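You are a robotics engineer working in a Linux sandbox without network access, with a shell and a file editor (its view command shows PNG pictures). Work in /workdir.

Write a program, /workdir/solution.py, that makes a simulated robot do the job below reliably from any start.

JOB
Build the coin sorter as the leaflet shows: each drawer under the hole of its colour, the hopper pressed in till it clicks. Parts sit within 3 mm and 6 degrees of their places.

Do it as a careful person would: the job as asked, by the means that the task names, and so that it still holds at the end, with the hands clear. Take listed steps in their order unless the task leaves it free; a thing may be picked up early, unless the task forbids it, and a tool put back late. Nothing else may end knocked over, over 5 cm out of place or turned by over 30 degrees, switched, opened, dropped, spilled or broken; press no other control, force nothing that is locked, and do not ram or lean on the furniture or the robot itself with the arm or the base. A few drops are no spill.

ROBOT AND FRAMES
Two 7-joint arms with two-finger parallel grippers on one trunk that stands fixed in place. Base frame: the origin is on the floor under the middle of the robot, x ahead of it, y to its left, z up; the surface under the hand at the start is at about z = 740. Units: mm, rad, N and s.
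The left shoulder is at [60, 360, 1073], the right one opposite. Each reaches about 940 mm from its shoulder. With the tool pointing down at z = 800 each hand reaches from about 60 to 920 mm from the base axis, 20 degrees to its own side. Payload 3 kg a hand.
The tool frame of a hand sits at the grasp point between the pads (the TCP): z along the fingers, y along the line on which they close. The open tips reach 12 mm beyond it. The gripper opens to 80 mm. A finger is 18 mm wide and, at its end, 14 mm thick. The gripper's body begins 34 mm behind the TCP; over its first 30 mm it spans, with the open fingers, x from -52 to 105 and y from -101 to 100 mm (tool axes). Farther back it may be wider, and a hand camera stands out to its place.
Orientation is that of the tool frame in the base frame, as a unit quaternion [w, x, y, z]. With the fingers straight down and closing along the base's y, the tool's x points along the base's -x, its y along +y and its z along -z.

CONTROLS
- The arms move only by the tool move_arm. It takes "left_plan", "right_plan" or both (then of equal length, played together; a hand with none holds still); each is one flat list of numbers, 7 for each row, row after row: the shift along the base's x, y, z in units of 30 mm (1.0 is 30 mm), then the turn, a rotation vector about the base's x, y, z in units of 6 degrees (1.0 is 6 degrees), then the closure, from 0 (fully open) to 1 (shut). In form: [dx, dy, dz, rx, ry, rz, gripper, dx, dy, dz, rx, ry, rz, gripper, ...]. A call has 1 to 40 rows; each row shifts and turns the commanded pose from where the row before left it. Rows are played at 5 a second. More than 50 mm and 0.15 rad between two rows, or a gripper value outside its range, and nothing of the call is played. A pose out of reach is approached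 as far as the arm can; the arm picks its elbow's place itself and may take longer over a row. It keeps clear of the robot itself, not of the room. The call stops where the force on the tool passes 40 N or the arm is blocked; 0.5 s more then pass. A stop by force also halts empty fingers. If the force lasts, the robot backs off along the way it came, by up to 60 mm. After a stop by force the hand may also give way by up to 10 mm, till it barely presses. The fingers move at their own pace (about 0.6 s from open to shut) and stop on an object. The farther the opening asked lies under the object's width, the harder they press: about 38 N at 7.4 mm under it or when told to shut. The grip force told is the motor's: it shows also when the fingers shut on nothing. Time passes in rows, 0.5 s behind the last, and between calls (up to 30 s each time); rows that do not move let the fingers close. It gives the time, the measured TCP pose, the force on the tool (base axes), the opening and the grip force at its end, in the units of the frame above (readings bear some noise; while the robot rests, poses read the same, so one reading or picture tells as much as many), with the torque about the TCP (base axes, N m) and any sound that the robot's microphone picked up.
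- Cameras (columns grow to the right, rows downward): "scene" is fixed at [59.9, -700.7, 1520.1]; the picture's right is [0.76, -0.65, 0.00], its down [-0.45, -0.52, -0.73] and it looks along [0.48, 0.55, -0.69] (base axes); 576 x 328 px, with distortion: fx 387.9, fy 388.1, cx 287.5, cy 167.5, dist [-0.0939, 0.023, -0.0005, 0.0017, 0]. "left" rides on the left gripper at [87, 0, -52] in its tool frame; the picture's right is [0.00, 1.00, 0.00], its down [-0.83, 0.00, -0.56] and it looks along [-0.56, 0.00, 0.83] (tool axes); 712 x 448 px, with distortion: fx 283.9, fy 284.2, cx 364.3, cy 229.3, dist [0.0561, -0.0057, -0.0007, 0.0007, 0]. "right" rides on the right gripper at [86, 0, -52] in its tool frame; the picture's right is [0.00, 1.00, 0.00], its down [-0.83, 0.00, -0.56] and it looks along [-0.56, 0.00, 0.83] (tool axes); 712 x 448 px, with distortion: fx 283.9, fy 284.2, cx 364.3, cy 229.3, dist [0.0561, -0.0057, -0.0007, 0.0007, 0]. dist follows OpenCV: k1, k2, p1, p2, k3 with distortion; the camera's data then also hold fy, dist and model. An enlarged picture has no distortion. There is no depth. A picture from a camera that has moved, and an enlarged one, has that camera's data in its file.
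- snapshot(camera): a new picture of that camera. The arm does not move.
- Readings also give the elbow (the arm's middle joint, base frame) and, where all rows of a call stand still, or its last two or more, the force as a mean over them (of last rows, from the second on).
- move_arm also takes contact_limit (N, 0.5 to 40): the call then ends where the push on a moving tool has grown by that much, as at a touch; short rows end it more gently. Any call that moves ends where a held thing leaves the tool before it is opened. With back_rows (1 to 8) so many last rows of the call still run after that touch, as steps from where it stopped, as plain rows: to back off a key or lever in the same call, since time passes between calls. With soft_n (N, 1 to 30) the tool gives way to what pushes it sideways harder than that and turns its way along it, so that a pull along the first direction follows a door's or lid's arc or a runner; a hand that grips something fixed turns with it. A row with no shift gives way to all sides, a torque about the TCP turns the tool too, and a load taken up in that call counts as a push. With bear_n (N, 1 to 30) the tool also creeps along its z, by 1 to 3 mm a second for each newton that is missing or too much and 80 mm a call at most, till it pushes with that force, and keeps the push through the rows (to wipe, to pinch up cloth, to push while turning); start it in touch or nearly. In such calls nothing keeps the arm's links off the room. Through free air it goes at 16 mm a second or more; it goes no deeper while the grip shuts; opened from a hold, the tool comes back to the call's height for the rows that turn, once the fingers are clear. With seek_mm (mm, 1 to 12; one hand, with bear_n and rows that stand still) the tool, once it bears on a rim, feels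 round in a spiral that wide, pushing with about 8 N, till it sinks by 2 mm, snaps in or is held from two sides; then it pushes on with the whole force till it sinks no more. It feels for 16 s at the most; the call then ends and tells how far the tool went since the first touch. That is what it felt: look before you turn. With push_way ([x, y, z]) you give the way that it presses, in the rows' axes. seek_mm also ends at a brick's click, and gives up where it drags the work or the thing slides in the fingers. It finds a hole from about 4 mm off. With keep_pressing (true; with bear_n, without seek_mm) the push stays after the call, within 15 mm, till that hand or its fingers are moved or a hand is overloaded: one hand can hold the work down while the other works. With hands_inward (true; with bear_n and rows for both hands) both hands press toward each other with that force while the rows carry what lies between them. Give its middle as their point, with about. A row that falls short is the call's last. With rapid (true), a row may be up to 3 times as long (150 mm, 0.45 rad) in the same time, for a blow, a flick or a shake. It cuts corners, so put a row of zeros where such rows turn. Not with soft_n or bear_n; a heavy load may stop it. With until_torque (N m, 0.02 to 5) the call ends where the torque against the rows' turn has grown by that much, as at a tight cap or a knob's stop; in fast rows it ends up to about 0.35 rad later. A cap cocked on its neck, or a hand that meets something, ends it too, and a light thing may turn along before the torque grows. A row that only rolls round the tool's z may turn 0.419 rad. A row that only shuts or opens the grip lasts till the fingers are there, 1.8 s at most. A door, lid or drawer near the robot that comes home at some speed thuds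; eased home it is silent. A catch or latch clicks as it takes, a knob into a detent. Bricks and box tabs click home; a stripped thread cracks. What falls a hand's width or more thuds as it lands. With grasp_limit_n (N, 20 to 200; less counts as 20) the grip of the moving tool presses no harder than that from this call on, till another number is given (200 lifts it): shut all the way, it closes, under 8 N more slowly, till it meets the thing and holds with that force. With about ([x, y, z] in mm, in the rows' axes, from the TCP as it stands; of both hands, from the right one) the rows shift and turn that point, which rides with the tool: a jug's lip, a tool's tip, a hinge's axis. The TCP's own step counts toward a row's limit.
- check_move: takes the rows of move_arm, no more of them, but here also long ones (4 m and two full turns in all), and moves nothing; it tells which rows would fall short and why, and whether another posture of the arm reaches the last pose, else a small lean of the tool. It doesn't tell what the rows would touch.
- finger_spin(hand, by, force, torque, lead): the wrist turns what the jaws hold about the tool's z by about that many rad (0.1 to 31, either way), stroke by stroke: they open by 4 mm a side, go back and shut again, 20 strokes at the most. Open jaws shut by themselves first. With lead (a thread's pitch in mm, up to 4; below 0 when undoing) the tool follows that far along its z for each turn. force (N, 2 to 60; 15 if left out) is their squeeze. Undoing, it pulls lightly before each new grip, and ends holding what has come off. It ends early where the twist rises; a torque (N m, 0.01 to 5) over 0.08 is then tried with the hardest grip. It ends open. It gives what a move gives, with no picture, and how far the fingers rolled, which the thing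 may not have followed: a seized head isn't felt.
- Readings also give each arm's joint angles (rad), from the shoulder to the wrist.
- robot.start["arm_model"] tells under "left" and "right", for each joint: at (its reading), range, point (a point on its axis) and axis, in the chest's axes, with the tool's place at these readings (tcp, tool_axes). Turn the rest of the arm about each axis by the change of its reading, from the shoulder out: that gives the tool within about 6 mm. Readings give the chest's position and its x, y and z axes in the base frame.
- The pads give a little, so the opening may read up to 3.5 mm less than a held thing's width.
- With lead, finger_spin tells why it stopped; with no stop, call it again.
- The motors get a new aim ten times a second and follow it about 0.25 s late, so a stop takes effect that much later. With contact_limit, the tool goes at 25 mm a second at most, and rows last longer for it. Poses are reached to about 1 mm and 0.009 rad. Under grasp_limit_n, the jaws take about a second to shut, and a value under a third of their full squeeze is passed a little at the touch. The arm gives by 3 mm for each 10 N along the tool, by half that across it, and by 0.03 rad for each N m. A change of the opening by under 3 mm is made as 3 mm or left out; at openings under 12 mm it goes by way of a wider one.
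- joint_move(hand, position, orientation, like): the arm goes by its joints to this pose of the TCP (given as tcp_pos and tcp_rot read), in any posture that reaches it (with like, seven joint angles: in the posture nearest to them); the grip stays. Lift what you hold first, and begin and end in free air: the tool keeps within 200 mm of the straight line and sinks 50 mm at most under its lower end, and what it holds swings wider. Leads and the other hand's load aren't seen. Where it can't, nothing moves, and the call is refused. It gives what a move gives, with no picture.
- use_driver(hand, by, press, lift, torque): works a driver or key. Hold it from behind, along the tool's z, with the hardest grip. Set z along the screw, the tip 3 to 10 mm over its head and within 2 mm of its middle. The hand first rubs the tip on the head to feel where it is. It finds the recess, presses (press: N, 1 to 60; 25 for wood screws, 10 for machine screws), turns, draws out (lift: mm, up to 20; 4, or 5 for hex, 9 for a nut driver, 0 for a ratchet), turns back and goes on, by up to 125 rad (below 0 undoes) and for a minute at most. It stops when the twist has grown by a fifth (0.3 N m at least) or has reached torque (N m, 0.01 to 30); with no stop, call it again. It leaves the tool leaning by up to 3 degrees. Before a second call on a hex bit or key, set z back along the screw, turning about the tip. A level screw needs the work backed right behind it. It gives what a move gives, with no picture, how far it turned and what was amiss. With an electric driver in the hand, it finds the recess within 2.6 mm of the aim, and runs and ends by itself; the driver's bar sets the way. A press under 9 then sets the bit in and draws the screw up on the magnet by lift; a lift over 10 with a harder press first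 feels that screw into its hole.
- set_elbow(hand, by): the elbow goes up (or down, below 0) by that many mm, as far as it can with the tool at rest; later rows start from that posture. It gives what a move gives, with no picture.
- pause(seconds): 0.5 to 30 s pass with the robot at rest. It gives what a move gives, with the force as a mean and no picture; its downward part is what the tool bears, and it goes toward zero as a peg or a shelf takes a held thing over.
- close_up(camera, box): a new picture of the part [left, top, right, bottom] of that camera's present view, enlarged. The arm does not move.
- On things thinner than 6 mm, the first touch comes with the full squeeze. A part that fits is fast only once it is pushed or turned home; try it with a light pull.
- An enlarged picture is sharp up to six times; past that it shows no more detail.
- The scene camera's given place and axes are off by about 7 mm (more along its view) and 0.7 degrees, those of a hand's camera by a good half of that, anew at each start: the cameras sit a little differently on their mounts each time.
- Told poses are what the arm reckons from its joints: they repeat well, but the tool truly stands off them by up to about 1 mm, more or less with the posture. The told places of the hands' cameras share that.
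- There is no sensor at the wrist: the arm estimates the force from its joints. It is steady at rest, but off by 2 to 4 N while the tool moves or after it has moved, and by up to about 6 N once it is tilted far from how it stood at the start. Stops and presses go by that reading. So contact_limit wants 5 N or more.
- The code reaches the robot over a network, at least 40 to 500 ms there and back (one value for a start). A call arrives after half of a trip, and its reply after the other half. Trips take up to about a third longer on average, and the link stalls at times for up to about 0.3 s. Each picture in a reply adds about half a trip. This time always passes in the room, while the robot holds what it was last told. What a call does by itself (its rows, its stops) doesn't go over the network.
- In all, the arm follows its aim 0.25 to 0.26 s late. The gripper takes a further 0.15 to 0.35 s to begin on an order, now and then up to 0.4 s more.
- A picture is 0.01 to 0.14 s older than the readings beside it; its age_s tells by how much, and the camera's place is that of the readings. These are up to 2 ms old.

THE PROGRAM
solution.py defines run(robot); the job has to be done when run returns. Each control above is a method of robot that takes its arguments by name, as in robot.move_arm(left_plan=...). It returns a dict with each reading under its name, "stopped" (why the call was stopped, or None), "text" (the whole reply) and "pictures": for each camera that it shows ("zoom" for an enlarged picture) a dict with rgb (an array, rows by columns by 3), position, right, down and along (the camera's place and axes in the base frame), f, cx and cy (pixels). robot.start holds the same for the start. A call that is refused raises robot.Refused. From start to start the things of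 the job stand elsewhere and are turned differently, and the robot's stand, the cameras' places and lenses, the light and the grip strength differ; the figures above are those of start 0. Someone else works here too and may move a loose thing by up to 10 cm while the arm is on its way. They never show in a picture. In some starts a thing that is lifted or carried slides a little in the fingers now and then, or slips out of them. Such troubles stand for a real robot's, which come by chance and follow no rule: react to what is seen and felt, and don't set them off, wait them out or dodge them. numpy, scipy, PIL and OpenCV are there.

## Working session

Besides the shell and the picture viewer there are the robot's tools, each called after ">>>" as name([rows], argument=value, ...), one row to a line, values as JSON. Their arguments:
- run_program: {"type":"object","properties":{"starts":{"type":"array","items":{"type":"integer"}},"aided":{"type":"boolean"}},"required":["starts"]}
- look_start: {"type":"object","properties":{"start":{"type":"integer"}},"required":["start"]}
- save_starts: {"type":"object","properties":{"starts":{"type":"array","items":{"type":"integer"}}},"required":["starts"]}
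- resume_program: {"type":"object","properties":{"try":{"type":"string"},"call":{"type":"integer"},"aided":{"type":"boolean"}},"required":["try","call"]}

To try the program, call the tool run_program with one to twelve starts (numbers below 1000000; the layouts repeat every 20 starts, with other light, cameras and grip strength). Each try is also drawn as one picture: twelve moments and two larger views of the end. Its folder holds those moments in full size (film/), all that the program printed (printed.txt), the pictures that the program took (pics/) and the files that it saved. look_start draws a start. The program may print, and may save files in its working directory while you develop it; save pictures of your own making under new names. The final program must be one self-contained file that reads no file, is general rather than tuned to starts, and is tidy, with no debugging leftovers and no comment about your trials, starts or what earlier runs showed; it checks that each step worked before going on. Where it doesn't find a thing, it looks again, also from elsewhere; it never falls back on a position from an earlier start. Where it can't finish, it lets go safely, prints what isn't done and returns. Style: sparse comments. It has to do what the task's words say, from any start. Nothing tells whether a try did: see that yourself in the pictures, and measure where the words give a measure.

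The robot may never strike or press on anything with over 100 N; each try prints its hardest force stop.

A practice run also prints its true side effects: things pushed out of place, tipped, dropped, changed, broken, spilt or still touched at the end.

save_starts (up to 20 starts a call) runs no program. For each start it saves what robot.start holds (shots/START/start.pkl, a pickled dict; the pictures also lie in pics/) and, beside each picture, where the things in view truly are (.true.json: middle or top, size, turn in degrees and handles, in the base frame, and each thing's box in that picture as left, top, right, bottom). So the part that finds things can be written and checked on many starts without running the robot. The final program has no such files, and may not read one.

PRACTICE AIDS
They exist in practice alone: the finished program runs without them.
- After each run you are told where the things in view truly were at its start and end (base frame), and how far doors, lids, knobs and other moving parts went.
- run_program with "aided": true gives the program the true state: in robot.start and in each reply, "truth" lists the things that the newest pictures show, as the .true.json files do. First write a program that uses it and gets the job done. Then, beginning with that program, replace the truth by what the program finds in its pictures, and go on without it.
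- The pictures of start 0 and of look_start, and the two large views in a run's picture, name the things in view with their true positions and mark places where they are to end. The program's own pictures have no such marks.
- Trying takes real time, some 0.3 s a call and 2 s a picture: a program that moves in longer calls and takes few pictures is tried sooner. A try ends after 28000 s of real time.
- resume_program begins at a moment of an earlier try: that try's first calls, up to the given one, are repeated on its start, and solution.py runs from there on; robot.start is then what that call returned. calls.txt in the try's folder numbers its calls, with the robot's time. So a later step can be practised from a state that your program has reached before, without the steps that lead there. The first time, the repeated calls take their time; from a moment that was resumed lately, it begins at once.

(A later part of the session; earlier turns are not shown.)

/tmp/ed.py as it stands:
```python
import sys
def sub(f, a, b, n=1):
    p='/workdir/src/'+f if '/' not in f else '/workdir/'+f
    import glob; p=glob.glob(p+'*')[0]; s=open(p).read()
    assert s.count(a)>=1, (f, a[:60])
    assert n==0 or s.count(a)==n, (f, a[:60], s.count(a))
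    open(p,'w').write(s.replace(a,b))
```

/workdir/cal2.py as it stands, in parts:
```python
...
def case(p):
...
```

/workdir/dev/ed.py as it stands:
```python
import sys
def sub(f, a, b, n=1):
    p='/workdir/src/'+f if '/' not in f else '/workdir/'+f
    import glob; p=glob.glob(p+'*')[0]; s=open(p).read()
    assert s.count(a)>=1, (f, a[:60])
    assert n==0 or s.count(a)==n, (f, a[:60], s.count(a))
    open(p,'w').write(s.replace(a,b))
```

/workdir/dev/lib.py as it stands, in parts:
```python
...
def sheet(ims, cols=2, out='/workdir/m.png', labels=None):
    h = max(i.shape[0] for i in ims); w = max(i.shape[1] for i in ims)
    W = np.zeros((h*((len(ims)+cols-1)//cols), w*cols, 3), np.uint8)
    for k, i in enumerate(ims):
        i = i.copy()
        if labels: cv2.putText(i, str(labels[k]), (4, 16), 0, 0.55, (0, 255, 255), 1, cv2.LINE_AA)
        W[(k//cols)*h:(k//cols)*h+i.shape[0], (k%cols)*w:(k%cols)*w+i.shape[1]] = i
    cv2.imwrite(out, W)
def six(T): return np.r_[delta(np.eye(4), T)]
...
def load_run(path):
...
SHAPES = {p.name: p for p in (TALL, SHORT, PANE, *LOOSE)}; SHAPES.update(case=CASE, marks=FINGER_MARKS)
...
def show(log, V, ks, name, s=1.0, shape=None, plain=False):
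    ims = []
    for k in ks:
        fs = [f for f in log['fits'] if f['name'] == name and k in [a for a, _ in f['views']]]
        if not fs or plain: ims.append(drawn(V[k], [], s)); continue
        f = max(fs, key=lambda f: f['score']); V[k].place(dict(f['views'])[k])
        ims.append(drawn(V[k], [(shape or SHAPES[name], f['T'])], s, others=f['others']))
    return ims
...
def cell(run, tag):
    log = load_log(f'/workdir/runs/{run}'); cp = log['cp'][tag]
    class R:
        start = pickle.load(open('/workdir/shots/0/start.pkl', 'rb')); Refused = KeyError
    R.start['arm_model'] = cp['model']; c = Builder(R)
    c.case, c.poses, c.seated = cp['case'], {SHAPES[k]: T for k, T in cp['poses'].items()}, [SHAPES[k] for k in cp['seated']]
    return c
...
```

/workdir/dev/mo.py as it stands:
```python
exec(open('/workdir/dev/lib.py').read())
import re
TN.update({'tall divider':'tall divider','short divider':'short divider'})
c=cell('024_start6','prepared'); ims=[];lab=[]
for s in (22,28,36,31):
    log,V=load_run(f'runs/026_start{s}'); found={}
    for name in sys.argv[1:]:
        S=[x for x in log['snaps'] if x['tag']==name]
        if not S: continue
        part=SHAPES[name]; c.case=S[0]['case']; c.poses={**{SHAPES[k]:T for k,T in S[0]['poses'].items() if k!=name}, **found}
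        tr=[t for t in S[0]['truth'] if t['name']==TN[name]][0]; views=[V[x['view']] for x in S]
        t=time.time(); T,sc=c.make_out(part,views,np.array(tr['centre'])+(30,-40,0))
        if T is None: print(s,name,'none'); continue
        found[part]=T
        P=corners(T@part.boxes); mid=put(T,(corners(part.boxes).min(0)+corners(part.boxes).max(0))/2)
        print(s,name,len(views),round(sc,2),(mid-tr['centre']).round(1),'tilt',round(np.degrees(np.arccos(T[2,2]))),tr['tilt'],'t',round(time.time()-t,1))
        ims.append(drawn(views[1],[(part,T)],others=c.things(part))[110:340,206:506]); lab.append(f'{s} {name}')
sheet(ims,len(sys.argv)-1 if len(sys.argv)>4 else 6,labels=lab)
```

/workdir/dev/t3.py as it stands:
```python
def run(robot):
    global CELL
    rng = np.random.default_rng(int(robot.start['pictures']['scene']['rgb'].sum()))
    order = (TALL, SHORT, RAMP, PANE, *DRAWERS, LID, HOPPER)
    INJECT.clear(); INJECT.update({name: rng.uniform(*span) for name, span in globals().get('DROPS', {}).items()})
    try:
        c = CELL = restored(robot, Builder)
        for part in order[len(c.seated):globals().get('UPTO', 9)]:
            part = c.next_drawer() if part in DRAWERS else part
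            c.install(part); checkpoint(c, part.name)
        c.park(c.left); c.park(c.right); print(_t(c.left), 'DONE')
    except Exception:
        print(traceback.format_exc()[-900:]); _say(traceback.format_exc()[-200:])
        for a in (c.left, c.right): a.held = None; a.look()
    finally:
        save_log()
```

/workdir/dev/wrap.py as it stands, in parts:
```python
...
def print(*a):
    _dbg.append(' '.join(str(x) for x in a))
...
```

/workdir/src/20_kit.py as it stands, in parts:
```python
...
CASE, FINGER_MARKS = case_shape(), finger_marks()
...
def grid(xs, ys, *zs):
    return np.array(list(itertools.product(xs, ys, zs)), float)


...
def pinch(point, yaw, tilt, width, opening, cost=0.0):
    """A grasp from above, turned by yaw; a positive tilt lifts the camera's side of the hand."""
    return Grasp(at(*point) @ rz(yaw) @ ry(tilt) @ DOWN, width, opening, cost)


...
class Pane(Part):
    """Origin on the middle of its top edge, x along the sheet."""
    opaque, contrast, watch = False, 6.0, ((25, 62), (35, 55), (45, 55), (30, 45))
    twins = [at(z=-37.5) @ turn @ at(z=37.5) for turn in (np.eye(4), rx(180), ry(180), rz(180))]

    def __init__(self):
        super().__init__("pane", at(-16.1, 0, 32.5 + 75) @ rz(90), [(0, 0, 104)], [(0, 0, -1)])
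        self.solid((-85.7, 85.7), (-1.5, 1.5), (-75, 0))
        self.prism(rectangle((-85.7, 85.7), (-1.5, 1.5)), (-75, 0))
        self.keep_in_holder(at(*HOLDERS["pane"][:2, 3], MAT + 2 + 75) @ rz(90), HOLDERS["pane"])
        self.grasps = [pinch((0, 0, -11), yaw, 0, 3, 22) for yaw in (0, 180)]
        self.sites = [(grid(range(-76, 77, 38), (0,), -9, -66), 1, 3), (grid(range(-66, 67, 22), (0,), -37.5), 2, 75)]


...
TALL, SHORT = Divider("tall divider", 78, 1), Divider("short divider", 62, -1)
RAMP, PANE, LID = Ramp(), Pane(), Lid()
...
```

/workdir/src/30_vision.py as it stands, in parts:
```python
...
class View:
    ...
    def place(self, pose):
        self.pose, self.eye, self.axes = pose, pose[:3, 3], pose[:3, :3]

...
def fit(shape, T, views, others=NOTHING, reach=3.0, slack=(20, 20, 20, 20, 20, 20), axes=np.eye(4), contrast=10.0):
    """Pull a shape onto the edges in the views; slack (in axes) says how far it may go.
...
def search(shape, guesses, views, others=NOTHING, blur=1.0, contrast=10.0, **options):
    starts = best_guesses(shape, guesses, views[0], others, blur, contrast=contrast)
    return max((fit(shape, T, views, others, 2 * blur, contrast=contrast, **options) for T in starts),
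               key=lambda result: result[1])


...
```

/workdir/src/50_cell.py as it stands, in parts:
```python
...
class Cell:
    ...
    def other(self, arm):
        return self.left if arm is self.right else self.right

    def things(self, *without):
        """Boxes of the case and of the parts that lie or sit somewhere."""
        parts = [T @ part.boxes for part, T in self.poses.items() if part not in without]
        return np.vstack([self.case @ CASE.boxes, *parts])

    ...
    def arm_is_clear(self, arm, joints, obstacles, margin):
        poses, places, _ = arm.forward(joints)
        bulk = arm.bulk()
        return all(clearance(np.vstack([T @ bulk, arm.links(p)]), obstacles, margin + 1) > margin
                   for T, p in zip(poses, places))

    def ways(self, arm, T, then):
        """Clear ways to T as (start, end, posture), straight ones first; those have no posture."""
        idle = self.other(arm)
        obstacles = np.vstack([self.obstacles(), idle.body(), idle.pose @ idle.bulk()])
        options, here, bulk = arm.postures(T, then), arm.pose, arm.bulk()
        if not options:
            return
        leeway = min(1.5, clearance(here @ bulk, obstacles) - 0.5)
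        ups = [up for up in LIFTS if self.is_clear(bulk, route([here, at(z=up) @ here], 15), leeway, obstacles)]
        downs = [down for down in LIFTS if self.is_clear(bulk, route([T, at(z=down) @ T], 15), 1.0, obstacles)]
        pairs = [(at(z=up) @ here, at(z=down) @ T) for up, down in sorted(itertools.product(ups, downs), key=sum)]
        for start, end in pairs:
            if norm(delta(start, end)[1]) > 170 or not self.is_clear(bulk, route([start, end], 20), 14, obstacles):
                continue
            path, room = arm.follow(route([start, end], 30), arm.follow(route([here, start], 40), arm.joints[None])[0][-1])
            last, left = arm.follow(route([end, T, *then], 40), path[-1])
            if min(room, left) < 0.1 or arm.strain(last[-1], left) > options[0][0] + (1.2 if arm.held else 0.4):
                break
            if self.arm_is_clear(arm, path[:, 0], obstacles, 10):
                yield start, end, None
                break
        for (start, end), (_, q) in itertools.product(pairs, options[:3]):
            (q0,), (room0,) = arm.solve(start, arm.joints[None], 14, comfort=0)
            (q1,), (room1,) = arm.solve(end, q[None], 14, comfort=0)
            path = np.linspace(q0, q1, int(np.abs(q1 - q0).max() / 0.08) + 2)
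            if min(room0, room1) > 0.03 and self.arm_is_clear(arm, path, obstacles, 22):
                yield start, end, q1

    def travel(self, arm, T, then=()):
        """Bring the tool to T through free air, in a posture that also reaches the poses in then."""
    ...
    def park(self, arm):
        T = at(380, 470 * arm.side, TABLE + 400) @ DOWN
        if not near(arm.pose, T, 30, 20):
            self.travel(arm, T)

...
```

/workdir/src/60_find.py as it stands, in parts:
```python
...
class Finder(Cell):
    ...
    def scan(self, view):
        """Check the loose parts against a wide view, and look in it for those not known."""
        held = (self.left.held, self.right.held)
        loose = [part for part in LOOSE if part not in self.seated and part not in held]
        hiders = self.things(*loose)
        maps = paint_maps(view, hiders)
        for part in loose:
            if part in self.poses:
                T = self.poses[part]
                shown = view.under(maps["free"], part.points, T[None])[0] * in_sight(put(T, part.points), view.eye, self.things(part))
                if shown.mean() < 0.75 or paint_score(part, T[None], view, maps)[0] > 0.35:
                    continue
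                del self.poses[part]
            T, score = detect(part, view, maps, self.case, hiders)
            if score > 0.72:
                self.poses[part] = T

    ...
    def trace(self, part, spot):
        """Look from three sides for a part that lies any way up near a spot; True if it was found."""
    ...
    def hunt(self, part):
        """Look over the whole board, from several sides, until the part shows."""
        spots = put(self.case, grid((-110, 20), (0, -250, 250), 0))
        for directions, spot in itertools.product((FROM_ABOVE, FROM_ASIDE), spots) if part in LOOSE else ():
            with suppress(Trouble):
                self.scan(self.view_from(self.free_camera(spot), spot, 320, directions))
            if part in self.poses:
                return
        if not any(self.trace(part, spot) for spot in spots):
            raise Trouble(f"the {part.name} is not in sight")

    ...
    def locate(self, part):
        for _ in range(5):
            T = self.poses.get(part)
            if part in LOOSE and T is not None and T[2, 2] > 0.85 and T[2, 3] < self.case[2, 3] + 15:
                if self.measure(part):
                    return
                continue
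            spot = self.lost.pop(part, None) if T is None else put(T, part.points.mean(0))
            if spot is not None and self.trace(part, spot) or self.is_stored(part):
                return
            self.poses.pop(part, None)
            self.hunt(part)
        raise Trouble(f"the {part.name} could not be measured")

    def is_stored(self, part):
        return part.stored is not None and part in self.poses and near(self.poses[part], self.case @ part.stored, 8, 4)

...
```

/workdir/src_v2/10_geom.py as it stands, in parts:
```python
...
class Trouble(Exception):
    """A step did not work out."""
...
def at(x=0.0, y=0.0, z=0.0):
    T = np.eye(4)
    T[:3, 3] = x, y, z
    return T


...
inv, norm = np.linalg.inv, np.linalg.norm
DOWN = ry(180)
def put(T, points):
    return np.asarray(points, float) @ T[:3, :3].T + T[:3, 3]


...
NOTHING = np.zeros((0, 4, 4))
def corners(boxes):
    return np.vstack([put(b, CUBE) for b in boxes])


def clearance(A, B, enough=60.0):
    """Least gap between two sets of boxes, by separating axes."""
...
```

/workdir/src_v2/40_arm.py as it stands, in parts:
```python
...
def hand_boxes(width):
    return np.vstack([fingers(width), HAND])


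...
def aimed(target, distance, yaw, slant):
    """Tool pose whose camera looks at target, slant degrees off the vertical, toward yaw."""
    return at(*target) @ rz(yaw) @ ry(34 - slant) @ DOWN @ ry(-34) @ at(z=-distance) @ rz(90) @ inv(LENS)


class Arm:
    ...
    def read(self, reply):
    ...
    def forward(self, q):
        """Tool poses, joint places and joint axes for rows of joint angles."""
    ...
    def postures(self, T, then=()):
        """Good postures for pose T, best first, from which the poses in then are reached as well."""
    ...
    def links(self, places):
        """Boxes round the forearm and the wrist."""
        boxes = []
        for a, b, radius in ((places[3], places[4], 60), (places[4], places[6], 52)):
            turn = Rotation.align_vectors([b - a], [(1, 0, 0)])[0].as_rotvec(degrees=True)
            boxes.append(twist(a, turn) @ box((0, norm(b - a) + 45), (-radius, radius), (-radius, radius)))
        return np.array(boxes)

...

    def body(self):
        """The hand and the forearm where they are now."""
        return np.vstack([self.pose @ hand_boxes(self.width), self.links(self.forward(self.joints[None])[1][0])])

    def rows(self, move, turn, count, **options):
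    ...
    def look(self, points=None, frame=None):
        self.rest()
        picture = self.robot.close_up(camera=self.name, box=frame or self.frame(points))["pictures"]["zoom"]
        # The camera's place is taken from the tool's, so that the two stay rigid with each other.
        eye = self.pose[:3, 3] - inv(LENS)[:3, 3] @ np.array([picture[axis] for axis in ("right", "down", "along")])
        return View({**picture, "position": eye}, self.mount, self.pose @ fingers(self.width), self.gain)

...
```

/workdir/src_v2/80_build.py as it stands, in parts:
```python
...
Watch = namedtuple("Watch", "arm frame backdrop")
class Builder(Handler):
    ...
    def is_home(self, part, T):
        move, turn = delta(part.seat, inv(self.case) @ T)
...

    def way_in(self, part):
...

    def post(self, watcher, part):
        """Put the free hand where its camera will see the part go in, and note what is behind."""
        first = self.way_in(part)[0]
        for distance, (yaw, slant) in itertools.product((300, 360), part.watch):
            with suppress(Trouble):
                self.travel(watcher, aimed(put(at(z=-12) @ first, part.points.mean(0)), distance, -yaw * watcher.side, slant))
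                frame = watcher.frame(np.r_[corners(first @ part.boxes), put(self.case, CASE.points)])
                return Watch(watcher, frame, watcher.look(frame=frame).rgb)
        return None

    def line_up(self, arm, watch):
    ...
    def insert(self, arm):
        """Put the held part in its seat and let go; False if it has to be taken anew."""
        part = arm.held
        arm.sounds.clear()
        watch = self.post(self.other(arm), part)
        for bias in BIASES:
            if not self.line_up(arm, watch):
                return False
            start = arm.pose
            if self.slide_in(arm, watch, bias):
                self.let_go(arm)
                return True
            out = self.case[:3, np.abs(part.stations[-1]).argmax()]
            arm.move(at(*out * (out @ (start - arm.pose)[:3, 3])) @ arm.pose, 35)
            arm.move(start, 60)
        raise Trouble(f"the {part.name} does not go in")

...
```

```bash
cd /workdir && (python3 dev/mo.py 'tall divider' 'short divider' pane > /tmp/mo.txt 2>&1 &) ; cat > /tmp/a.py <<'E'
exec(open('/workdir/dev/lib.py').read())
import re
# how well does inspect tell present from absent?
for run in ('029_start20','029_start23'):
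    log,V=load_run('runs/'+run); prev=None
    L=[(m[1],int(m[2])) for l in open(f'runs/{run}/dbg.txt') if (m:=re.search(r'INSPECT (.*) True .* v (\d+)',l))]
    for (n0,k0),(n1,k1) in zip(L,L[1:]):
        c=cell(run,n0); part=SHAPES[n1]; out=[]
        for k in (k0,k1):
            f=[f for f in log['fits'] if [a for a,_ in f['views']]==[k]][-1]; V[k].place(f['views'][0][1])
            T,s=fit(part,c.case@part.seat,[V[k]],c.things(part,PANE),3.0,(1,)*6,contrast=part.contrast); out.append((round(float(s),2),bool(c.is_home(part,T))))
        print(run,n1,'absent',out[0],'present',out[1])
E
python3 /tmp/a.py; sleep 75; cat /tmp/mo.txt
```

```text
029_start20 short divider absent (0.23, True) present (0.87, True)
029_start20 ramp absent (0.1, True) present (0.95, True)
029_start20 pane absent (0.28, True) present (0.84, True)
029_start20 red drawer absent (0.41, True) present (0.79, True)
029_start20 yellow drawer absent (0.37, True) present (0.83, True)
029_start20 green drawer absent (0.29, True) present (0.88, True)
029_start20 lid absent (0.4, True) present (0.92, True)
029_start20 hopper absent (0.09, True) present (0.96, True)
029_start23 short divider absent (0.2, True) present (0.92, True)
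029_start23 ramp absent (0.08, True) present (0.98, True)
029_start23 pane absent (0.21, True) present (0.88, True)
029_start23 red drawer absent (0.45, True) present (0.76, True)
029_start23 yellow drawer absent (0.38, True) present (0.85, True)
029_start23 green drawer absent (0.31, True) present (0.87, True)
029_start23 lid absent (0.41, True) present (0.96, True)
029_start23 hopper absent (0.06, True) present (1.0, True)
```

```bash
cd /workdir && cat > /tmp/a.py <<'E'
exec(open('/workdir/dev/ed.py').read())
sub('80','''    def post(self, watcher, part):
        """Put the free hand where its camera will see the part go in, and note what is behind."""
        first = self.way_in(part)[0]
        for distance, (yaw, slant) in itertools.product((300, 360), part.watch):
            with suppress(Trouble):
                self.travel(watcher, aimed(put(at(z=-12) @ first, part.points.mean(0)), distance, -yaw * watcher.side, slant))
                frame = watcher.frame(np.r_[corners(first @ part.boxes), put(self.case, CASE.points)])
                return Watch(watcher, frame, watcher.look(frame=frame).rgb)
        return None
''','''    def post(self, arm):
        """Put the free hand where its camera will see the held part go in, and note what is behind."""
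        part, watcher, first = arm.held, self.other(arm), self.way_in(arm.held)[0]
        busy = np.vstack([NOTHING, *(arm.body(q) for _, q in arm.postures(first @ inv(arm.hold))[:1])])
        for distance, (yaw, slant) in itertools.product((300, 350, 400), part.watch):
            T = aimed(put(at(z=-12) @ first, part.points.mean(0)), distance, -yaw * watcher.side, slant)
            if all(clearance(watcher.body(q), busy) > 25 for _, q in watcher.postures(T)[:1]):
                with suppress(Trouble):
                    self.travel(watcher, T)
                    frame = watcher.frame(np.r_[corners(first @ part.boxes), put(self.case, CASE.points)])
                    return Watch(watcher, frame, watcher.look(frame=frame).rgb)
        self.park(watcher)
        return None
''')
sub('80','self.post(self.other(arm), part)','self.post(arm)')
sub('40','''    def body(self):
        """The hand and the forearm where they are now."""
        return np.vstack([self.pose @ hand_boxes(self.width), self.links(self.forward(self.joints[None])[1][0])])
''','''    def body(self, q):
        """Boxes of the forearm, the hand and what it holds, at these joint angles."""
        (T,), (places,), _ = self.forward(q[None])
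        return np.vstack([T @ self.bulk(), self.links(places)])
''')
sub('50','''        poses, places, _ = arm.forward(joints)
        bulk = arm.bulk()
        return all(clearance(np.vstack([T @ bulk, arm.links(p)]), obstacles, margin + 1) > margin
                   for T, p in zip(poses, places))
''','''        return all(clearance(arm.body(q), obstacles, margin + 1) > margin for q in joints)
''')
sub('50','''idle.body(), idle.pose @ idle.bulk()]''','''idle.body(idle.joints)]''')
sub('60','''        """Look over the whole board, from several sides, until the part shows."""
        spots = put(self.case, grid((-110, 20), (0, -250, 250), 0))
''','''        """Look over the whole board, from several sides, until the part shows; True if it is measured as well."""
        spots = sorted(put(self.case, grid((-110, 20), (0, -250, 250), 0)),
                       key=lambda spot: norm(spot - self.lost.get(part, spot)))
''')
sub('60','''            if part in self.poses:
                return
        if not any(self.trace(part, spot) for spot in spots):
            raise Trouble(f"the {part.name} is not in sight")
''','''            if part in self.poses:
                return False
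        if any(self.trace(part, spot) for spot in spots):
            return True
        raise Trouble(f"the {part.name} is not in sight")
''')
sub('60','''            spot = self.lost.pop(part, None) if T is None else put(T, part.points.mean(0))
            if spot is not None and self.trace(part, spot) or self.is_stored(part):
                return
            self.poses.pop(part, None)
            self.hunt(part)
''','''            spot = self.lost.get(part) if T is None else put(T, part.points.mean(0))
            if spot is not None and self.trace(part, spot) or self.is_stored(part):
                return
            self.poses.pop(part, None)
            if self.hunt(part):
                return
''')
E
python3 /tmp/a.py; cat /tmp/mo.txt; cat > /tmp/a.py <<'E'
exec(open('/workdir/dev/lib.py').read())
for run in ('029_start23','029_start26','029_start29'):
    c=cell(run,'ramp')
    for part,arm,gs in ((PANE,c.right,PANE.grasps),(TALL,c.left,TALL.grasps[:1]),(SHORT,c.left,TALL.grasps[:1]),(TALL,c.right,TALL.grasps[:1]),(SHORT,c.right,TALL.grasps[:1])):
      for g in gs:
        arm.held,arm.hold,arm.width=part,inv(g.pose),3; w=c.other(arm); w.held=None; first=c.way_in(part)[0]
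        P=arm.postures(first@g.pose)
        if not P: print('nopost'); continue
        busy=arm.body(P[0][1])
        print(run,part.name,arm.name,[[round(clearance(w.body(q),busy)) for _,q in w.postures(aimed(put(at(z=-12)@first,part.points.mean(0)),d,-yaw*w.side,sl))[:1]] for d in (300,350,400) for yaw,sl in part.watch])
E
python3 /tmp/a.py
```

```text
22 tall divider 3 0.91 [ 0.6 -0.2  0.2] tilt 82 82 t 8.4
22 short divider 3 0.7 [ 0.9 -1.4  0.8] tilt 92 90 t 7.5
22 pane 3 0.9 [-1.   0.2  0.4] tilt 89 91 t 7.9
28 tall divider 3 0.79 [0.  0.5 0.6] tilt 102 102 t 7.7
28 short divider 3 0.87 [-0.3 -0.2 -0. ] tilt 51 51 t 7.3
28 pane 3 0.89 [-1.1  0.3 -0.1] tilt 92 90 t 7.0
36 tall divider 3 0.97 [-0.7  0.4 -0.5] tilt 90 90 t 7.0
36 short divider 3 0.87 [ 0.4 -0.   1.4] tilt 51 51 t 7.2
36 pane 3 0.86 [-0.4  0.2  0.4] tilt 90 90 t 5.1
31 tall divider 3 0.9 [ 0.3 -0.8 -0.2] tilt 90 90 t 6.5
31 short divider 3 0.82 [-0.4 -0.2 -0.3] tilt 49 49 t 7.2
31 pane 3 0.91 [-0.1 -0.7  0.5] tilt 88 92 t 8.6
029_start23 pane right [[8], [9], [23], [-37], [34], [45], [59], [-5], [60], [60], [60], [26]]
029_start23 pane right [[-31], [-35], [-6], [-77], [-20], [-3], [30], [-52], [8], [29], [60], [-26]]
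029_start23 tall divider left [[60], [60], [50], [60], [60], [60], [60], [60], [60]]
029_start23 short divider left [[60], [60], [56], [60], [60], [60], [60], [60], [60]]
029_start23 tall divider right [[60], [60], [48], [60], [60], [60], [60], [60], [60]]
029_start23 short divider right [[60], [60], [42], [60], [60], [60], [60], [60], [60]]
029_start26 pane right [[-10], [-5], [23], [-50], [16], [30], [59], [-21], [47], [60], [60], [9]]
029_start26 pane right [[-38], [-41], [-12], [-83], [-30], [-11], [23], [-59], [-3], [19], [57], [-33]]
029_start26 tall divider left [[60], [60], [60], [60], [60], [60], [60], [60], [60]]
029_start26 short divider left [[60], [60], [60], [60], [60], [60], [60], [60], [60]]
029_start26 tall divider right [[60], [60], [49], [60], [60], [60], [60], [60], [60]]
029_start26 short divider right [[60], [60], [42], [60], [60], [60], [60], [60], [60]]
029_start29 pane right [[31], [14], [24], [-24], [58], [55], [59], [11], [60], [60], [60], [46]]
029_start29 pane right [[-34], [-38], [-10], [-81], [-17], [-8], [25], [-55], [5], [24], [60], [-30]]
029_start29 tall divider left [[60], [60], [38], [60], [60], [60], [60], [60], [60]]
029_start29 short divider left [[60], [60], [45], [60], [60], [60], [60], [60], [60]]
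029_start29 tall divider right [[60], [60], [35], [60], [60], [60], [60], [60], [60]]
029_start29 short divider right [[60], [60], [31], [60], [60], [60], [60], [60], [60]]
```

```bash
cd /workdir && cat > /tmp/a.py <<'E'
exec(open('/workdir/dev/ed.py').read())
sub('20','pinch((0, 0, -11), yaw, 0, 3, 22) for yaw in (0, 180)','pinch((0, 0, -11), yaw, 0, 3, 22, yaw / 90) for yaw in (0, 180)')
sub('20','((25, 62), (35, 55), (45, 55), (30, 45))','((25, 62), (35, 55), (45, 55))')
E
python3 /tmp/a.py; ./mk dev/t3.py
```

```text
(no output)
```

>>> run_program(starts=[66,69,35,39,21,27])

```text
start 66: the program ran to its end; ended at 879 s after 522 calls; force stops 0; side effects: none; picture: runs/031_start66/film.png
truly, at the start (base frame, mm): tall divider middle [793.0, 66.0, 792.0], turned -90.0 degrees; short divider middle [708.0, 66.0, 784.0], turned -90.0 degrees; coin ramp middle [665.0, 150.0, 760.0], turned 93.0 degrees; front pane middle [813.0, -361.0, 786.0], turned -90.0 degrees; yellow coin drawer middle [585.0, -19.0, 761.0], turned -90.0 degrees; red coin drawer middle [585.0, -99.0, 761.0], turned -90.0 degrees; green coin drawer middle [585.0, -179.0, 761.0], turned -90.0 degrees; sorter lid middle [751.0, -382.0, 780.0], turned 80.0 degrees; coin hopper middle [542.0, -307.0, 762.0], turned 48.0 degrees; sorter case middle [747.0, -99.0, 806.0], turned -90.0 degrees; sorter kit board middle [688.0, -99.0, 753.0], turned -90.0 degrees; sorter leaflet middle [971.0, -60.0, 873.0], turned -93.0 degrees
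truly, at the end (base frame, mm): tall divider middle [760.0, -69.0, 791.0], turned 0.0 degrees; short divider middle [760.0, -128.0, 783.0], turned 0.0 degrees; coin ramp middle [761.0, -101.0, 825.0], turned -90.0 degrees; front pane middle [731.0, -99.0, 826.0], turned -90.0 degrees; yellow coin drawer middle [749.0, -98.0, 771.0], turned -90.0 degrees; red coin drawer middle [751.0, -157.0, 771.0], turned -90.0 degrees; green coin drawer middle [750.0, -38.0, 771.0], turned -90.0 degrees; sorter lid middle [759.0, -98.0, 890.0], turned -90.0 degrees; coin hopper middle [761.0, -38.0, 880.0], turned 55.0 degrees

start 69: the program ran to its end; ended at 792 s after 584 calls; force stops 0; side effects: none; picture: runs/031_start69/film.png
truly, at the start (base frame, mm): tall divider middle [593.0, 116.0, 792.0], turned -90.0 degrees; short divider middle [508.0, 116.0, 784.0], turned -90.0 degrees; coin ramp middle [448.0, 248.0, 759.0], turned 5.0 degrees; front pane middle [613.0, -311.0, 786.0], turned -90.0 degrees; yellow coin drawer middle [413.0, 76.0, 761.0], turned -74.0 degrees; red coin drawer middle [417.0, -27.0, 761.0], turned 176.0 degrees; green coin drawer middle [371.0, -141.0, 761.0], turned 74.0 degrees; sorter lid middle [520.0, -289.0, 782.0], turned 89.0 degrees; coin hopper middle [390.0, -246.0, 762.0], turned -119.0 degrees; sorter case middle [547.0, -49.0, 806.0], turned -90.0 degrees; sorter kit board middle [488.0, -49.0, 753.0], turned -90.0 degrees; sorter leaflet middle [827.0, -67.0, 873.0], turned -81.0 degrees
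truly, at the end (base frame, mm): tall divider middle [561.0, -19.0, 791.0], turned -1.0 degrees; short divider middle [561.0, -79.0, 783.0], turned -1.0 degrees; coin ramp middle [561.0, -51.0, 825.0], turned -90.0 degrees; front pane middle [531.0, -50.0, 826.0], turned -90.0 degrees; yellow coin drawer middle [551.0, -50.0, 771.0], turned -90.0 degrees; red coin drawer middle [551.0, -108.0, 771.0], turned -90.0 degrees; green coin drawer middle [550.0, 10.0, 771.0], turned -90.0 degrees; sorter lid middle [559.0, -49.0, 890.0], turned -90.0 degrees; coin hopper middle [560.0, 11.0, 880.0], turned -119.0 degrees

start 35: the program ran to its end; ended at 652 s after 495 calls; force stops 1, the hardest at 40 N; side effects: none; picture: runs/031_start35/film.png
truly, at the start (base frame, mm): tall divider middle [693.0, 16.0, 792.0], turned -90.0 degrees; short divider middle [608.0, 16.0, 784.0], turned -90.0 degrees; coin ramp middle [483.0, 193.0, 760.0], turned -4.0 degrees; front pane middle [713.0, -411.0, 786.0], turned -90.0 degrees; yellow coin drawer middle [540.0, -45.0, 761.0], turned -17.0 degrees; red coin drawer middle [485.0, -149.0, 761.0], turned -90.0 degrees; green coin drawer middle [536.0, -236.0, 761.0], turned -81.0 degrees; sorter lid middle [604.0, -411.0, 782.0], turned -90.0 degrees; coin hopper middle [528.0, -368.0, 762.0], turned 85.0 degrees; sorter case middle [647.0, -149.0, 806.0], turned -90.0 degrees; sorter kit board middle [588.0, -149.0, 753.0], turned -90.0 degrees; sorter leaflet middle [892.0, -238.0, 873.0], turned -96.0 degrees
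truly, at the end (base frame, mm): tall divider middle [660.0, -119.0, 791.0], turned -1.0 degrees; short divider middle [661.0, -178.0, 783.0], turned -1.0 degrees; coin ramp middle [660.0, -151.0, 825.0], turned -90.0 degrees; front pane middle [631.0, -150.0, 826.0], turned -90.0 degrees; yellow coin drawer middle [651.0, -150.0, 771.0], turned -90.0 degrees; red coin drawer middle [651.0, -208.0, 771.0], turned -90.0 degrees; green coin drawer middle [651.0, -90.0, 771.0], turned -90.0 degrees; sorter lid middle [659.0, -149.0, 890.0], turned -90.0 degrees; coin hopper middle [660.0, -89.0, 880.0], turned 52.0 degrees

start 39: the program ran to its end; ended at 769 s after 523 calls; force stops 0; side effects: none; picture: runs/031_start39/film.png
truly, at the start (base frame, mm): tall divider middle [743.0, 166.0, 792.0], turned -90.0 degrees; short divider middle [658.0, 166.0, 784.0], turned -90.0 degrees; coin ramp middle [538.0, 332.0, 759.0], turned 109.0 degrees; front pane middle [763.0, -261.0, 786.0], turned -90.0 degrees; yellow coin drawer middle [534.0, 81.0, 761.0], turned -90.0 degrees; red coin drawer middle [534.0, 1.0, 761.0], turned -90.0 degrees; green coin drawer middle [582.0, -106.0, 761.0], turned 137.0 degrees; sorter lid middle [654.0, -261.0, 782.0], turned -90.0 degrees; coin hopper middle [548.0, -251.0, 762.0], turned 167.0 degrees; sorter case middle [697.0, 1.0, 806.0], turned -90.0 degrees; sorter kit board middle [638.0, 1.0, 753.0], turned -90.0 degrees
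truly, at the end (base frame, mm): tall divider middle [710.0, 31.0, 791.0], turned -1.0 degrees; short divider middle [710.0, -28.0, 783.0], turned -1.0 degrees; coin ramp middle [710.0, -1.0, 825.0], turned -90.0 degrees; front pane middle [681.0, 2.0, 826.0], turned -90.0 degrees; yellow coin drawer middle [700.0, 1.0, 771.0], turned -90.0 degrees; red coin drawer middle [699.0, -58.0, 771.0], turned -90.0 degrees; green coin drawer middle [700.0, 61.0, 771.0], turned -90.0 degrees; sorter lid middle [709.0, 1.0, 890.0], turned -90.0 degrees; coin hopper middle [710.0, 61.0, 880.0], turned 165.0 degrees

start 21: the program ran to its end; ended at 683 s after 526 calls; force stops 0; side effects: none; picture: runs/031_start21/film.png
truly, at the start (base frame, mm): tall divider middle [793.0, 116.0, 792.0], turned -90.0 degrees; short divider middle [708.0, 116.0, 784.0], turned -90.0 degrees; coin ramp middle [594.0, 147.0, 762.0], turned -16.0 degrees; front pane middle [813.0, -311.0, 786.0], turned -90.0 degrees; yellow coin drawer middle [604.0, 39.0, 761.0], turned -16.0 degrees; red coin drawer middle [585.0, -49.0, 761.0], turned -90.0 degrees; green coin drawer middle [585.0, -129.0, 761.0], turned -90.0 degrees; sorter lid middle [704.0, -311.0, 782.0], turned -90.0 degrees; coin hopper middle [560.0, -204.0, 762.0], turned -180.0 degrees; sorter case middle [747.0, -49.0, 806.0], turned -90.0 degrees; sorter kit board middle [688.0, -49.0, 753.0], turned -90.0 degrees
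truly, at the end (base frame, mm): tall divider middle [760.0, -19.0, 791.0], turned 0.0 degrees; short divider middle [761.0, -78.0, 783.0], turned 0.0 degrees; coin ramp middle [760.0, -51.0, 825.0], turned -89.0 degrees; front pane middle [731.0, -49.0, 826.0], turned -90.0 degrees; yellow coin drawer middle [751.0, -49.0, 771.0], turned -90.0 degrees; red coin drawer middle [751.0, -108.0, 771.0], turned -90.0 degrees; green coin drawer middle [750.0, 11.0, 771.0], turned -90.0 degrees; sorter lid middle [758.0, -48.0, 890.0], turned -90.0 degrees; coin hopper middle [759.0, 12.0, 880.0], turned 179.0 degrees

start 27: the program ran to its end; ended at 813 s after 596 calls; force stops 0; side effects: none; picture: runs/031_start27/film.png
truly, at the start (base frame, mm): tall divider middle [793.0, 16.0, 792.0], turned -90.0 degrees; short divider middle [708.0, 16.0, 784.0], turned -90.0 degrees; coin ramp middle [585.0, 95.0, 760.0], turned -34.0 degrees; front pane middle [813.0, -411.0, 786.0], turned -90.0 degrees; yellow coin drawer middle [640.0, -64.0, 761.0], turned 24.0 degrees; red coin drawer middle [585.0, -149.0, 761.0], turned -90.0 degrees; green coin drawer middle [562.0, -233.0, 761.0], turned -55.0 degrees; sorter lid middle [585.0, -444.0, 776.0], turned 9.0 degrees; coin hopper middle [553.0, -347.0, 762.0], turned 8.0 degrees; sorter kit board middle [688.0, -149.0, 753.0], turned -90.0 degrees; sorter case middle [747.0, -149.0, 806.0], turned -90.0 degrees
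truly, at the end (base frame, mm): tall divider middle [761.0, -118.0, 791.0], turned -1.0 degrees; short divider middle [761.0, -178.0, 783.0], turned -1.0 degrees; coin ramp middle [761.0, -150.0, 825.0], turned -90.0 degrees; front pane middle [732.0, -149.0, 826.0], turned -90.0 degrees; yellow coin drawer middle [751.0, -148.0, 771.0], turned -90.0 degrees; red coin drawer middle [751.0, -209.0, 771.0], turned -90.0 degrees; green coin drawer middle [751.0, -89.0, 771.0], turned -90.0 degrees; sorter lid middle [759.0, -148.0, 890.0], turned -90.0 degrees; coin hopper middle [760.0, -88.0, 880.0], turned -63.0 degrees
```

```bash
cd /workdir; for s in 66 69 35 39 21 27; do echo == $s; ./ev 031_start$s 100 | grep -v -E 'INSPECT .* True|grip .* True' ; done; grep -h 'INSPECT ramp' runs/031*/dbg.txt; ls runs/031_start35/film
```

```text
== 66
t327 LAID [-89 240 -10 0 0 -0.]
t864 ! right None {'heard': 'snap'} [-2.3 0.7 16.5] [760.4 -38.3 907.5]
t874 DONE
== 69
t244 LAID [-89 264 -10 0 0 0.]
t417 LAID [-137 240 -10 0 0 0.]
t584 LAID [-161 -264 -10 0 0 0.]
t779 ! right None {'heard': 'snap'} [-2.4 -0.1 20.9] [560.6 8.2 907.7]
t787 DONE
== 35
t87 ! left stopped in row 1 left hand: the force on the tool passed its limit at 40 N the readings are from after the [1.6 1.6 0.3] [693.1 3
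t382 ! left stopped in row 4 left hand F [0.8 0.2 -1.2] [580.5 -149.9 779.6]
t639 ! right None {'heard': 'snap'} [-3.9 -0.8 18.2] [661.2 -89.1 906.9]
t649 DONE
== 39
t485 LAID [-137 -168 -10 0 0 0.]
t670 recheck hopper False 0.09 v 93
t670 grip hopper right False 74.3 [0 0 26 0 0 -90.] [0 0 50.] [0 0 50.] 
t755 ! right None {'heard': 'snap'} [-2.3 -1.6 20.6] [710.1 61.6 906.8]
t765 DONE
== 21
t476 recheck red drawer False 0.3 v 72
t476 grip red drawer right False 24.1 [-42 0 23 -53 0 172.] [0 0 50.] [0 0 50.] 
t672 ! right None {'heard': 'snap'} [-1.6 -1.2 21.6] [761.1 10.9 907.6]
t680 DONE
== 27
t370 ! right stopped in row 1 right hand: the held thing left the tool; the commanded pose is now the measured one [-1.3 -0.7 0.6] [552.2 -1
t342 MISHAP the red drawer slipped out of the hand v 55
 mo red drawer [-183.,-1.,7.],[-0.,0.,1.] 0.92 v [56,57,58]
t495 LAID [-113 240 -10 0 0 0.]
t525 SLID yellow drawer [0.5 0 -4.7] 0.99 v 75
t596 SLID green drawer [0.9 0.4 -5.1] 0.96 v 84
t710 ! right stopped in row 7 right hand: the held thing left the tool; the commanded pose is now the measured one {'heard': 'thud'} [-2 -0.
t677 MISHAP the hopper slipped out of the hand v 101
 mo hopper [-92.,-61.,13.],[0.,0.,1.] 0.97 v [102,103,104]
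 mo hopper [-92.,-61.,12.],[0.,0.,1.] 0.97 v [105,106,107]
t800 ! right None {'heard': 'snap'} [-6.6 -1 19.8] [760.4 -88.2 907.1]
t810 DONE
t274 INSPECT ramp True 0.94 [-1.6 -0.6  0.3  0.1  0.3 -0.1] v 42
t282 INSPECT ramp True 0.95 [ 0.  -1.5 -0.7  0.3 -0.   0.2] v 42
t270 INSPECT ramp True 0.95 [-1.5 -0.7  0.2  0.1  0.1 -0.1] v 42
t293 INSPECT ramp True 0.95 [-1.7 -1.2  0.5  0.2  0.1  0.6] v 42
t410 INSPECT ramp True 0.96 [ 0.3 -0.5 -0.7  0.2 -0.   0.5] v 48
t296 INSPECT ramp True 0.98 [-1.  -0.5 -0.1  0.2  0.3 -0.1] v 48
00_0s.png
01_23s.png
02_64s.png
03_87s.png
04_126s.png
05_160s.png
06_224s.png
07_278s.png
08_386s.png
09_477s.png
10_619s.png
11_652s.png
```

View /workdir/runs/031_start35/film.png

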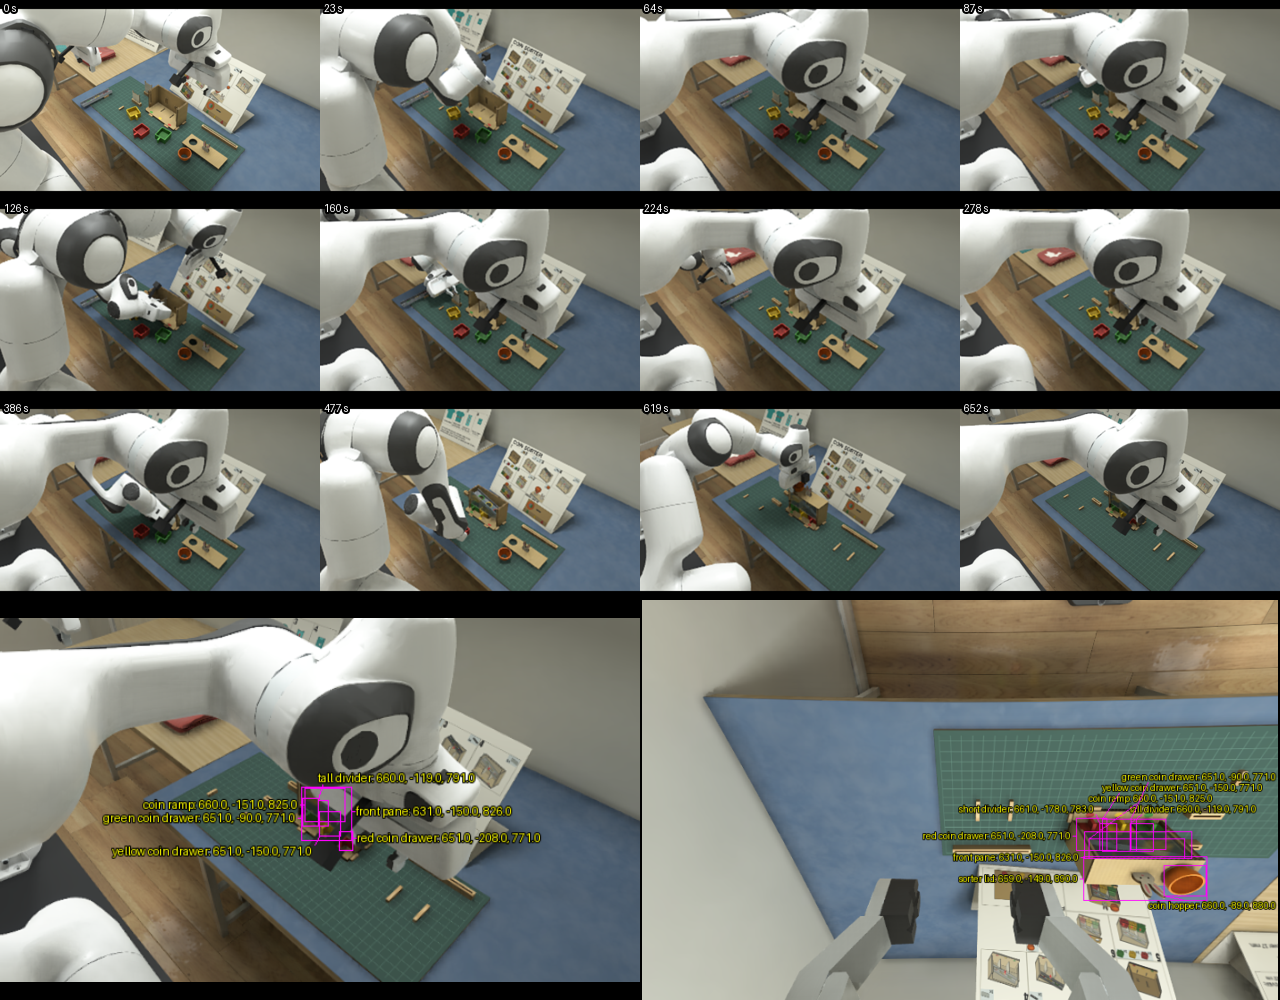

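```bash
cd /workdir && ./dbg 031_start35 500 | head -7; grep -m1 'passed its' runs/031_start35/dbg.txt; awk '$2>74 && $2<92' runs/031_start35/calls.txt | tr '\n' ';'; echo; ./dbg 031_start39 500 | grep -A6 -B3 'hopper False'; ./dbg 031_start21 500 | grep -A5 -B3 'red drawer False'; cat > /tmp/a.py <<'E'
exec(open('/workdir/dev/lib.py').read())
log,V=load_run('runs/031_start35')
ims=show(log,V,[14,15],'tall divider stand',1.0)
for k in (14,15): print(six(V[k].tool@inv(DOWN)))
for f in log['fits']:
    if f['name']=='tall divider stand': print([a for a,_ in f['views']],round(f['score'],2), six(inv(log['cp']['prepared']['case']@TALL.stored)@f['T']).round(1))
log,V=load_run('runs/031_start39'); ims+=show(log,V,[93],'hopper')
log,V=load_run('runs/031_start21'); ims+=show(log,V,[72],'red drawer')
sheet(ims,2)
E
python3 /tmp/a.py
```

```text
t78 recheck tall divider True 0.98 v 14
t86 recheck tall divider True 0.97 v 15
t87 ! left stopped in row 1 (left hand): the force on the tool passed its limit at 40 N (the readings are from after the [1.6 1.6 0.3] [693.1 36 820.4]
t87 grip tall divider left True 3.6 [-19 0 -17 -95 0 153.] [0 0 50.] [0 0 50.] 
t105 gauge tall divider 2 off [-8 0.4 123.5 -0.3 -0.6 0.2] dr [0.2 -0.2 -0.] hold [-1 0.8 0.4] sc 0.89 v 18
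t115 gauge tall divider 2 off [0 -0.1 65.3 0.1 0.2 -0.1] dr [0.3 -0.2 0.2] hold [-1 0.8 0.4] sc 0.72 v 20
t127 gauge tall divider 2 off [-0.2 0.1 -0.6 0 0 0.1] dr [0.8 0.1 0.5] hold [-1 0.8 0.4] sc 0.8 v 22
t87   ! left stopped in row 1 (left hand): the force on the tool passed its limit at 40 N (the readings are from after the   [1.6 1.6 0.3] [693.1  36.  820.4]
47 76.8 s move_arm;48 77.8 s pause;49 77.9 s close_up;50 79.0 s move_arm;51 81.8 s move_arm;52 82.6 s move_arm;53 83.4 s move_arm;54 84.2 s move_arm;55 85.0 s move_arm;56 86.1 s pause;57 86.2 s close_up;58 87.4 s move_arm;59 88.6 s move_arm;60 89.4 s move_arm;
t645 gauge lid 1 off [0.3 -0.2 -0.9 0.2 0 -0.1] dr [0.6 -1 -0.1] hold [0.3 -0.7 0.4] sc 0.81 v 88
t654 INSPECT lid True 0.96 [-0.7 0.3 0.5 0.1 -0.2 0.2] v 89
located hopper [-148.6 -251.6 -11.6 0.1 -0.1 -2.5] 1.0 v 92
t670 recheck hopper False 0.09 v 93
t670 grip hopper right False 74.3 [0 0 26 0 0 -90.] [0 0 50.] [0 0 50.] 
located hopper [-164.7 -319.2 -11.6 0 0 1.] 1.0 v 97
t690 recheck hopper True 1.0 v 98
t703 recheck hopper True 0.95 v 99
t705 grip hopper right True 51.7 [0 0 26 0 0 -90.] [0 0 50.] [0 0 50.] 
t716 gauge hopper 1 off [0.4 -0.6 27.3 0.4 -0.1 -0.3] dr [0.4 -1.1 1.] hold [0.2 0.2 -0.1] sc 0.93 v 100
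t438 gauge green drawer 1 off [-66.4 1.3 21.4 0 0.5 0.5] dr [-0.4 0.9 -0.] hold [0.6 0.3 -0.6] sc 0.99 v 66
t462 INSPECT green drawer True 0.78 [0.3 0.7 0 0.1 -0.1 -0.] v 68
located red drawer [-153 -1.2 -10.5 0.1 -0.5 -0.1] 1.0 v 71
t476 recheck red drawer False 0.3 v 72
t476 grip red drawer right False 24.1 [-42 0 23 -53 0 172.] [0 0 50.] [0 0 50.] 
located red drawer [-137.9 95.5 -10.5 -0.1 -0.5 -1.7] 0.98 v 76
t502 recheck red drawer True 0.99 v 77
t508 recheck red drawer True 0.99 v 78
t510 grip red drawer left True 7.3 [-42 0 23 -53 0 172.] [0 0 50.] [0 0 50.] 
[693.2   34.3  869.   -49.67  49.8   79.68]
[693.1   36.   820.2  -50.06  49.66  79.54]
[14] 0.98 [-1.  -0.3  0.3  0.   0.   0. ]
[14] 0.74 [-4.2 -0.3  0.2  0.1  0.   0. ]
[14] 0.76 [ 3.4 -0.3  0.3  0.  -0.5  0.1]
[15] 0.97 [-0.8 -0.4  0.2  0.   0.1  0. ]
[15] 0.76 [-3.9 -0.4  0.4  0.   0.1  0.1]
[15] 0.68 [ 1.6 -0.4  0.4  0.   0.   0.1]
```

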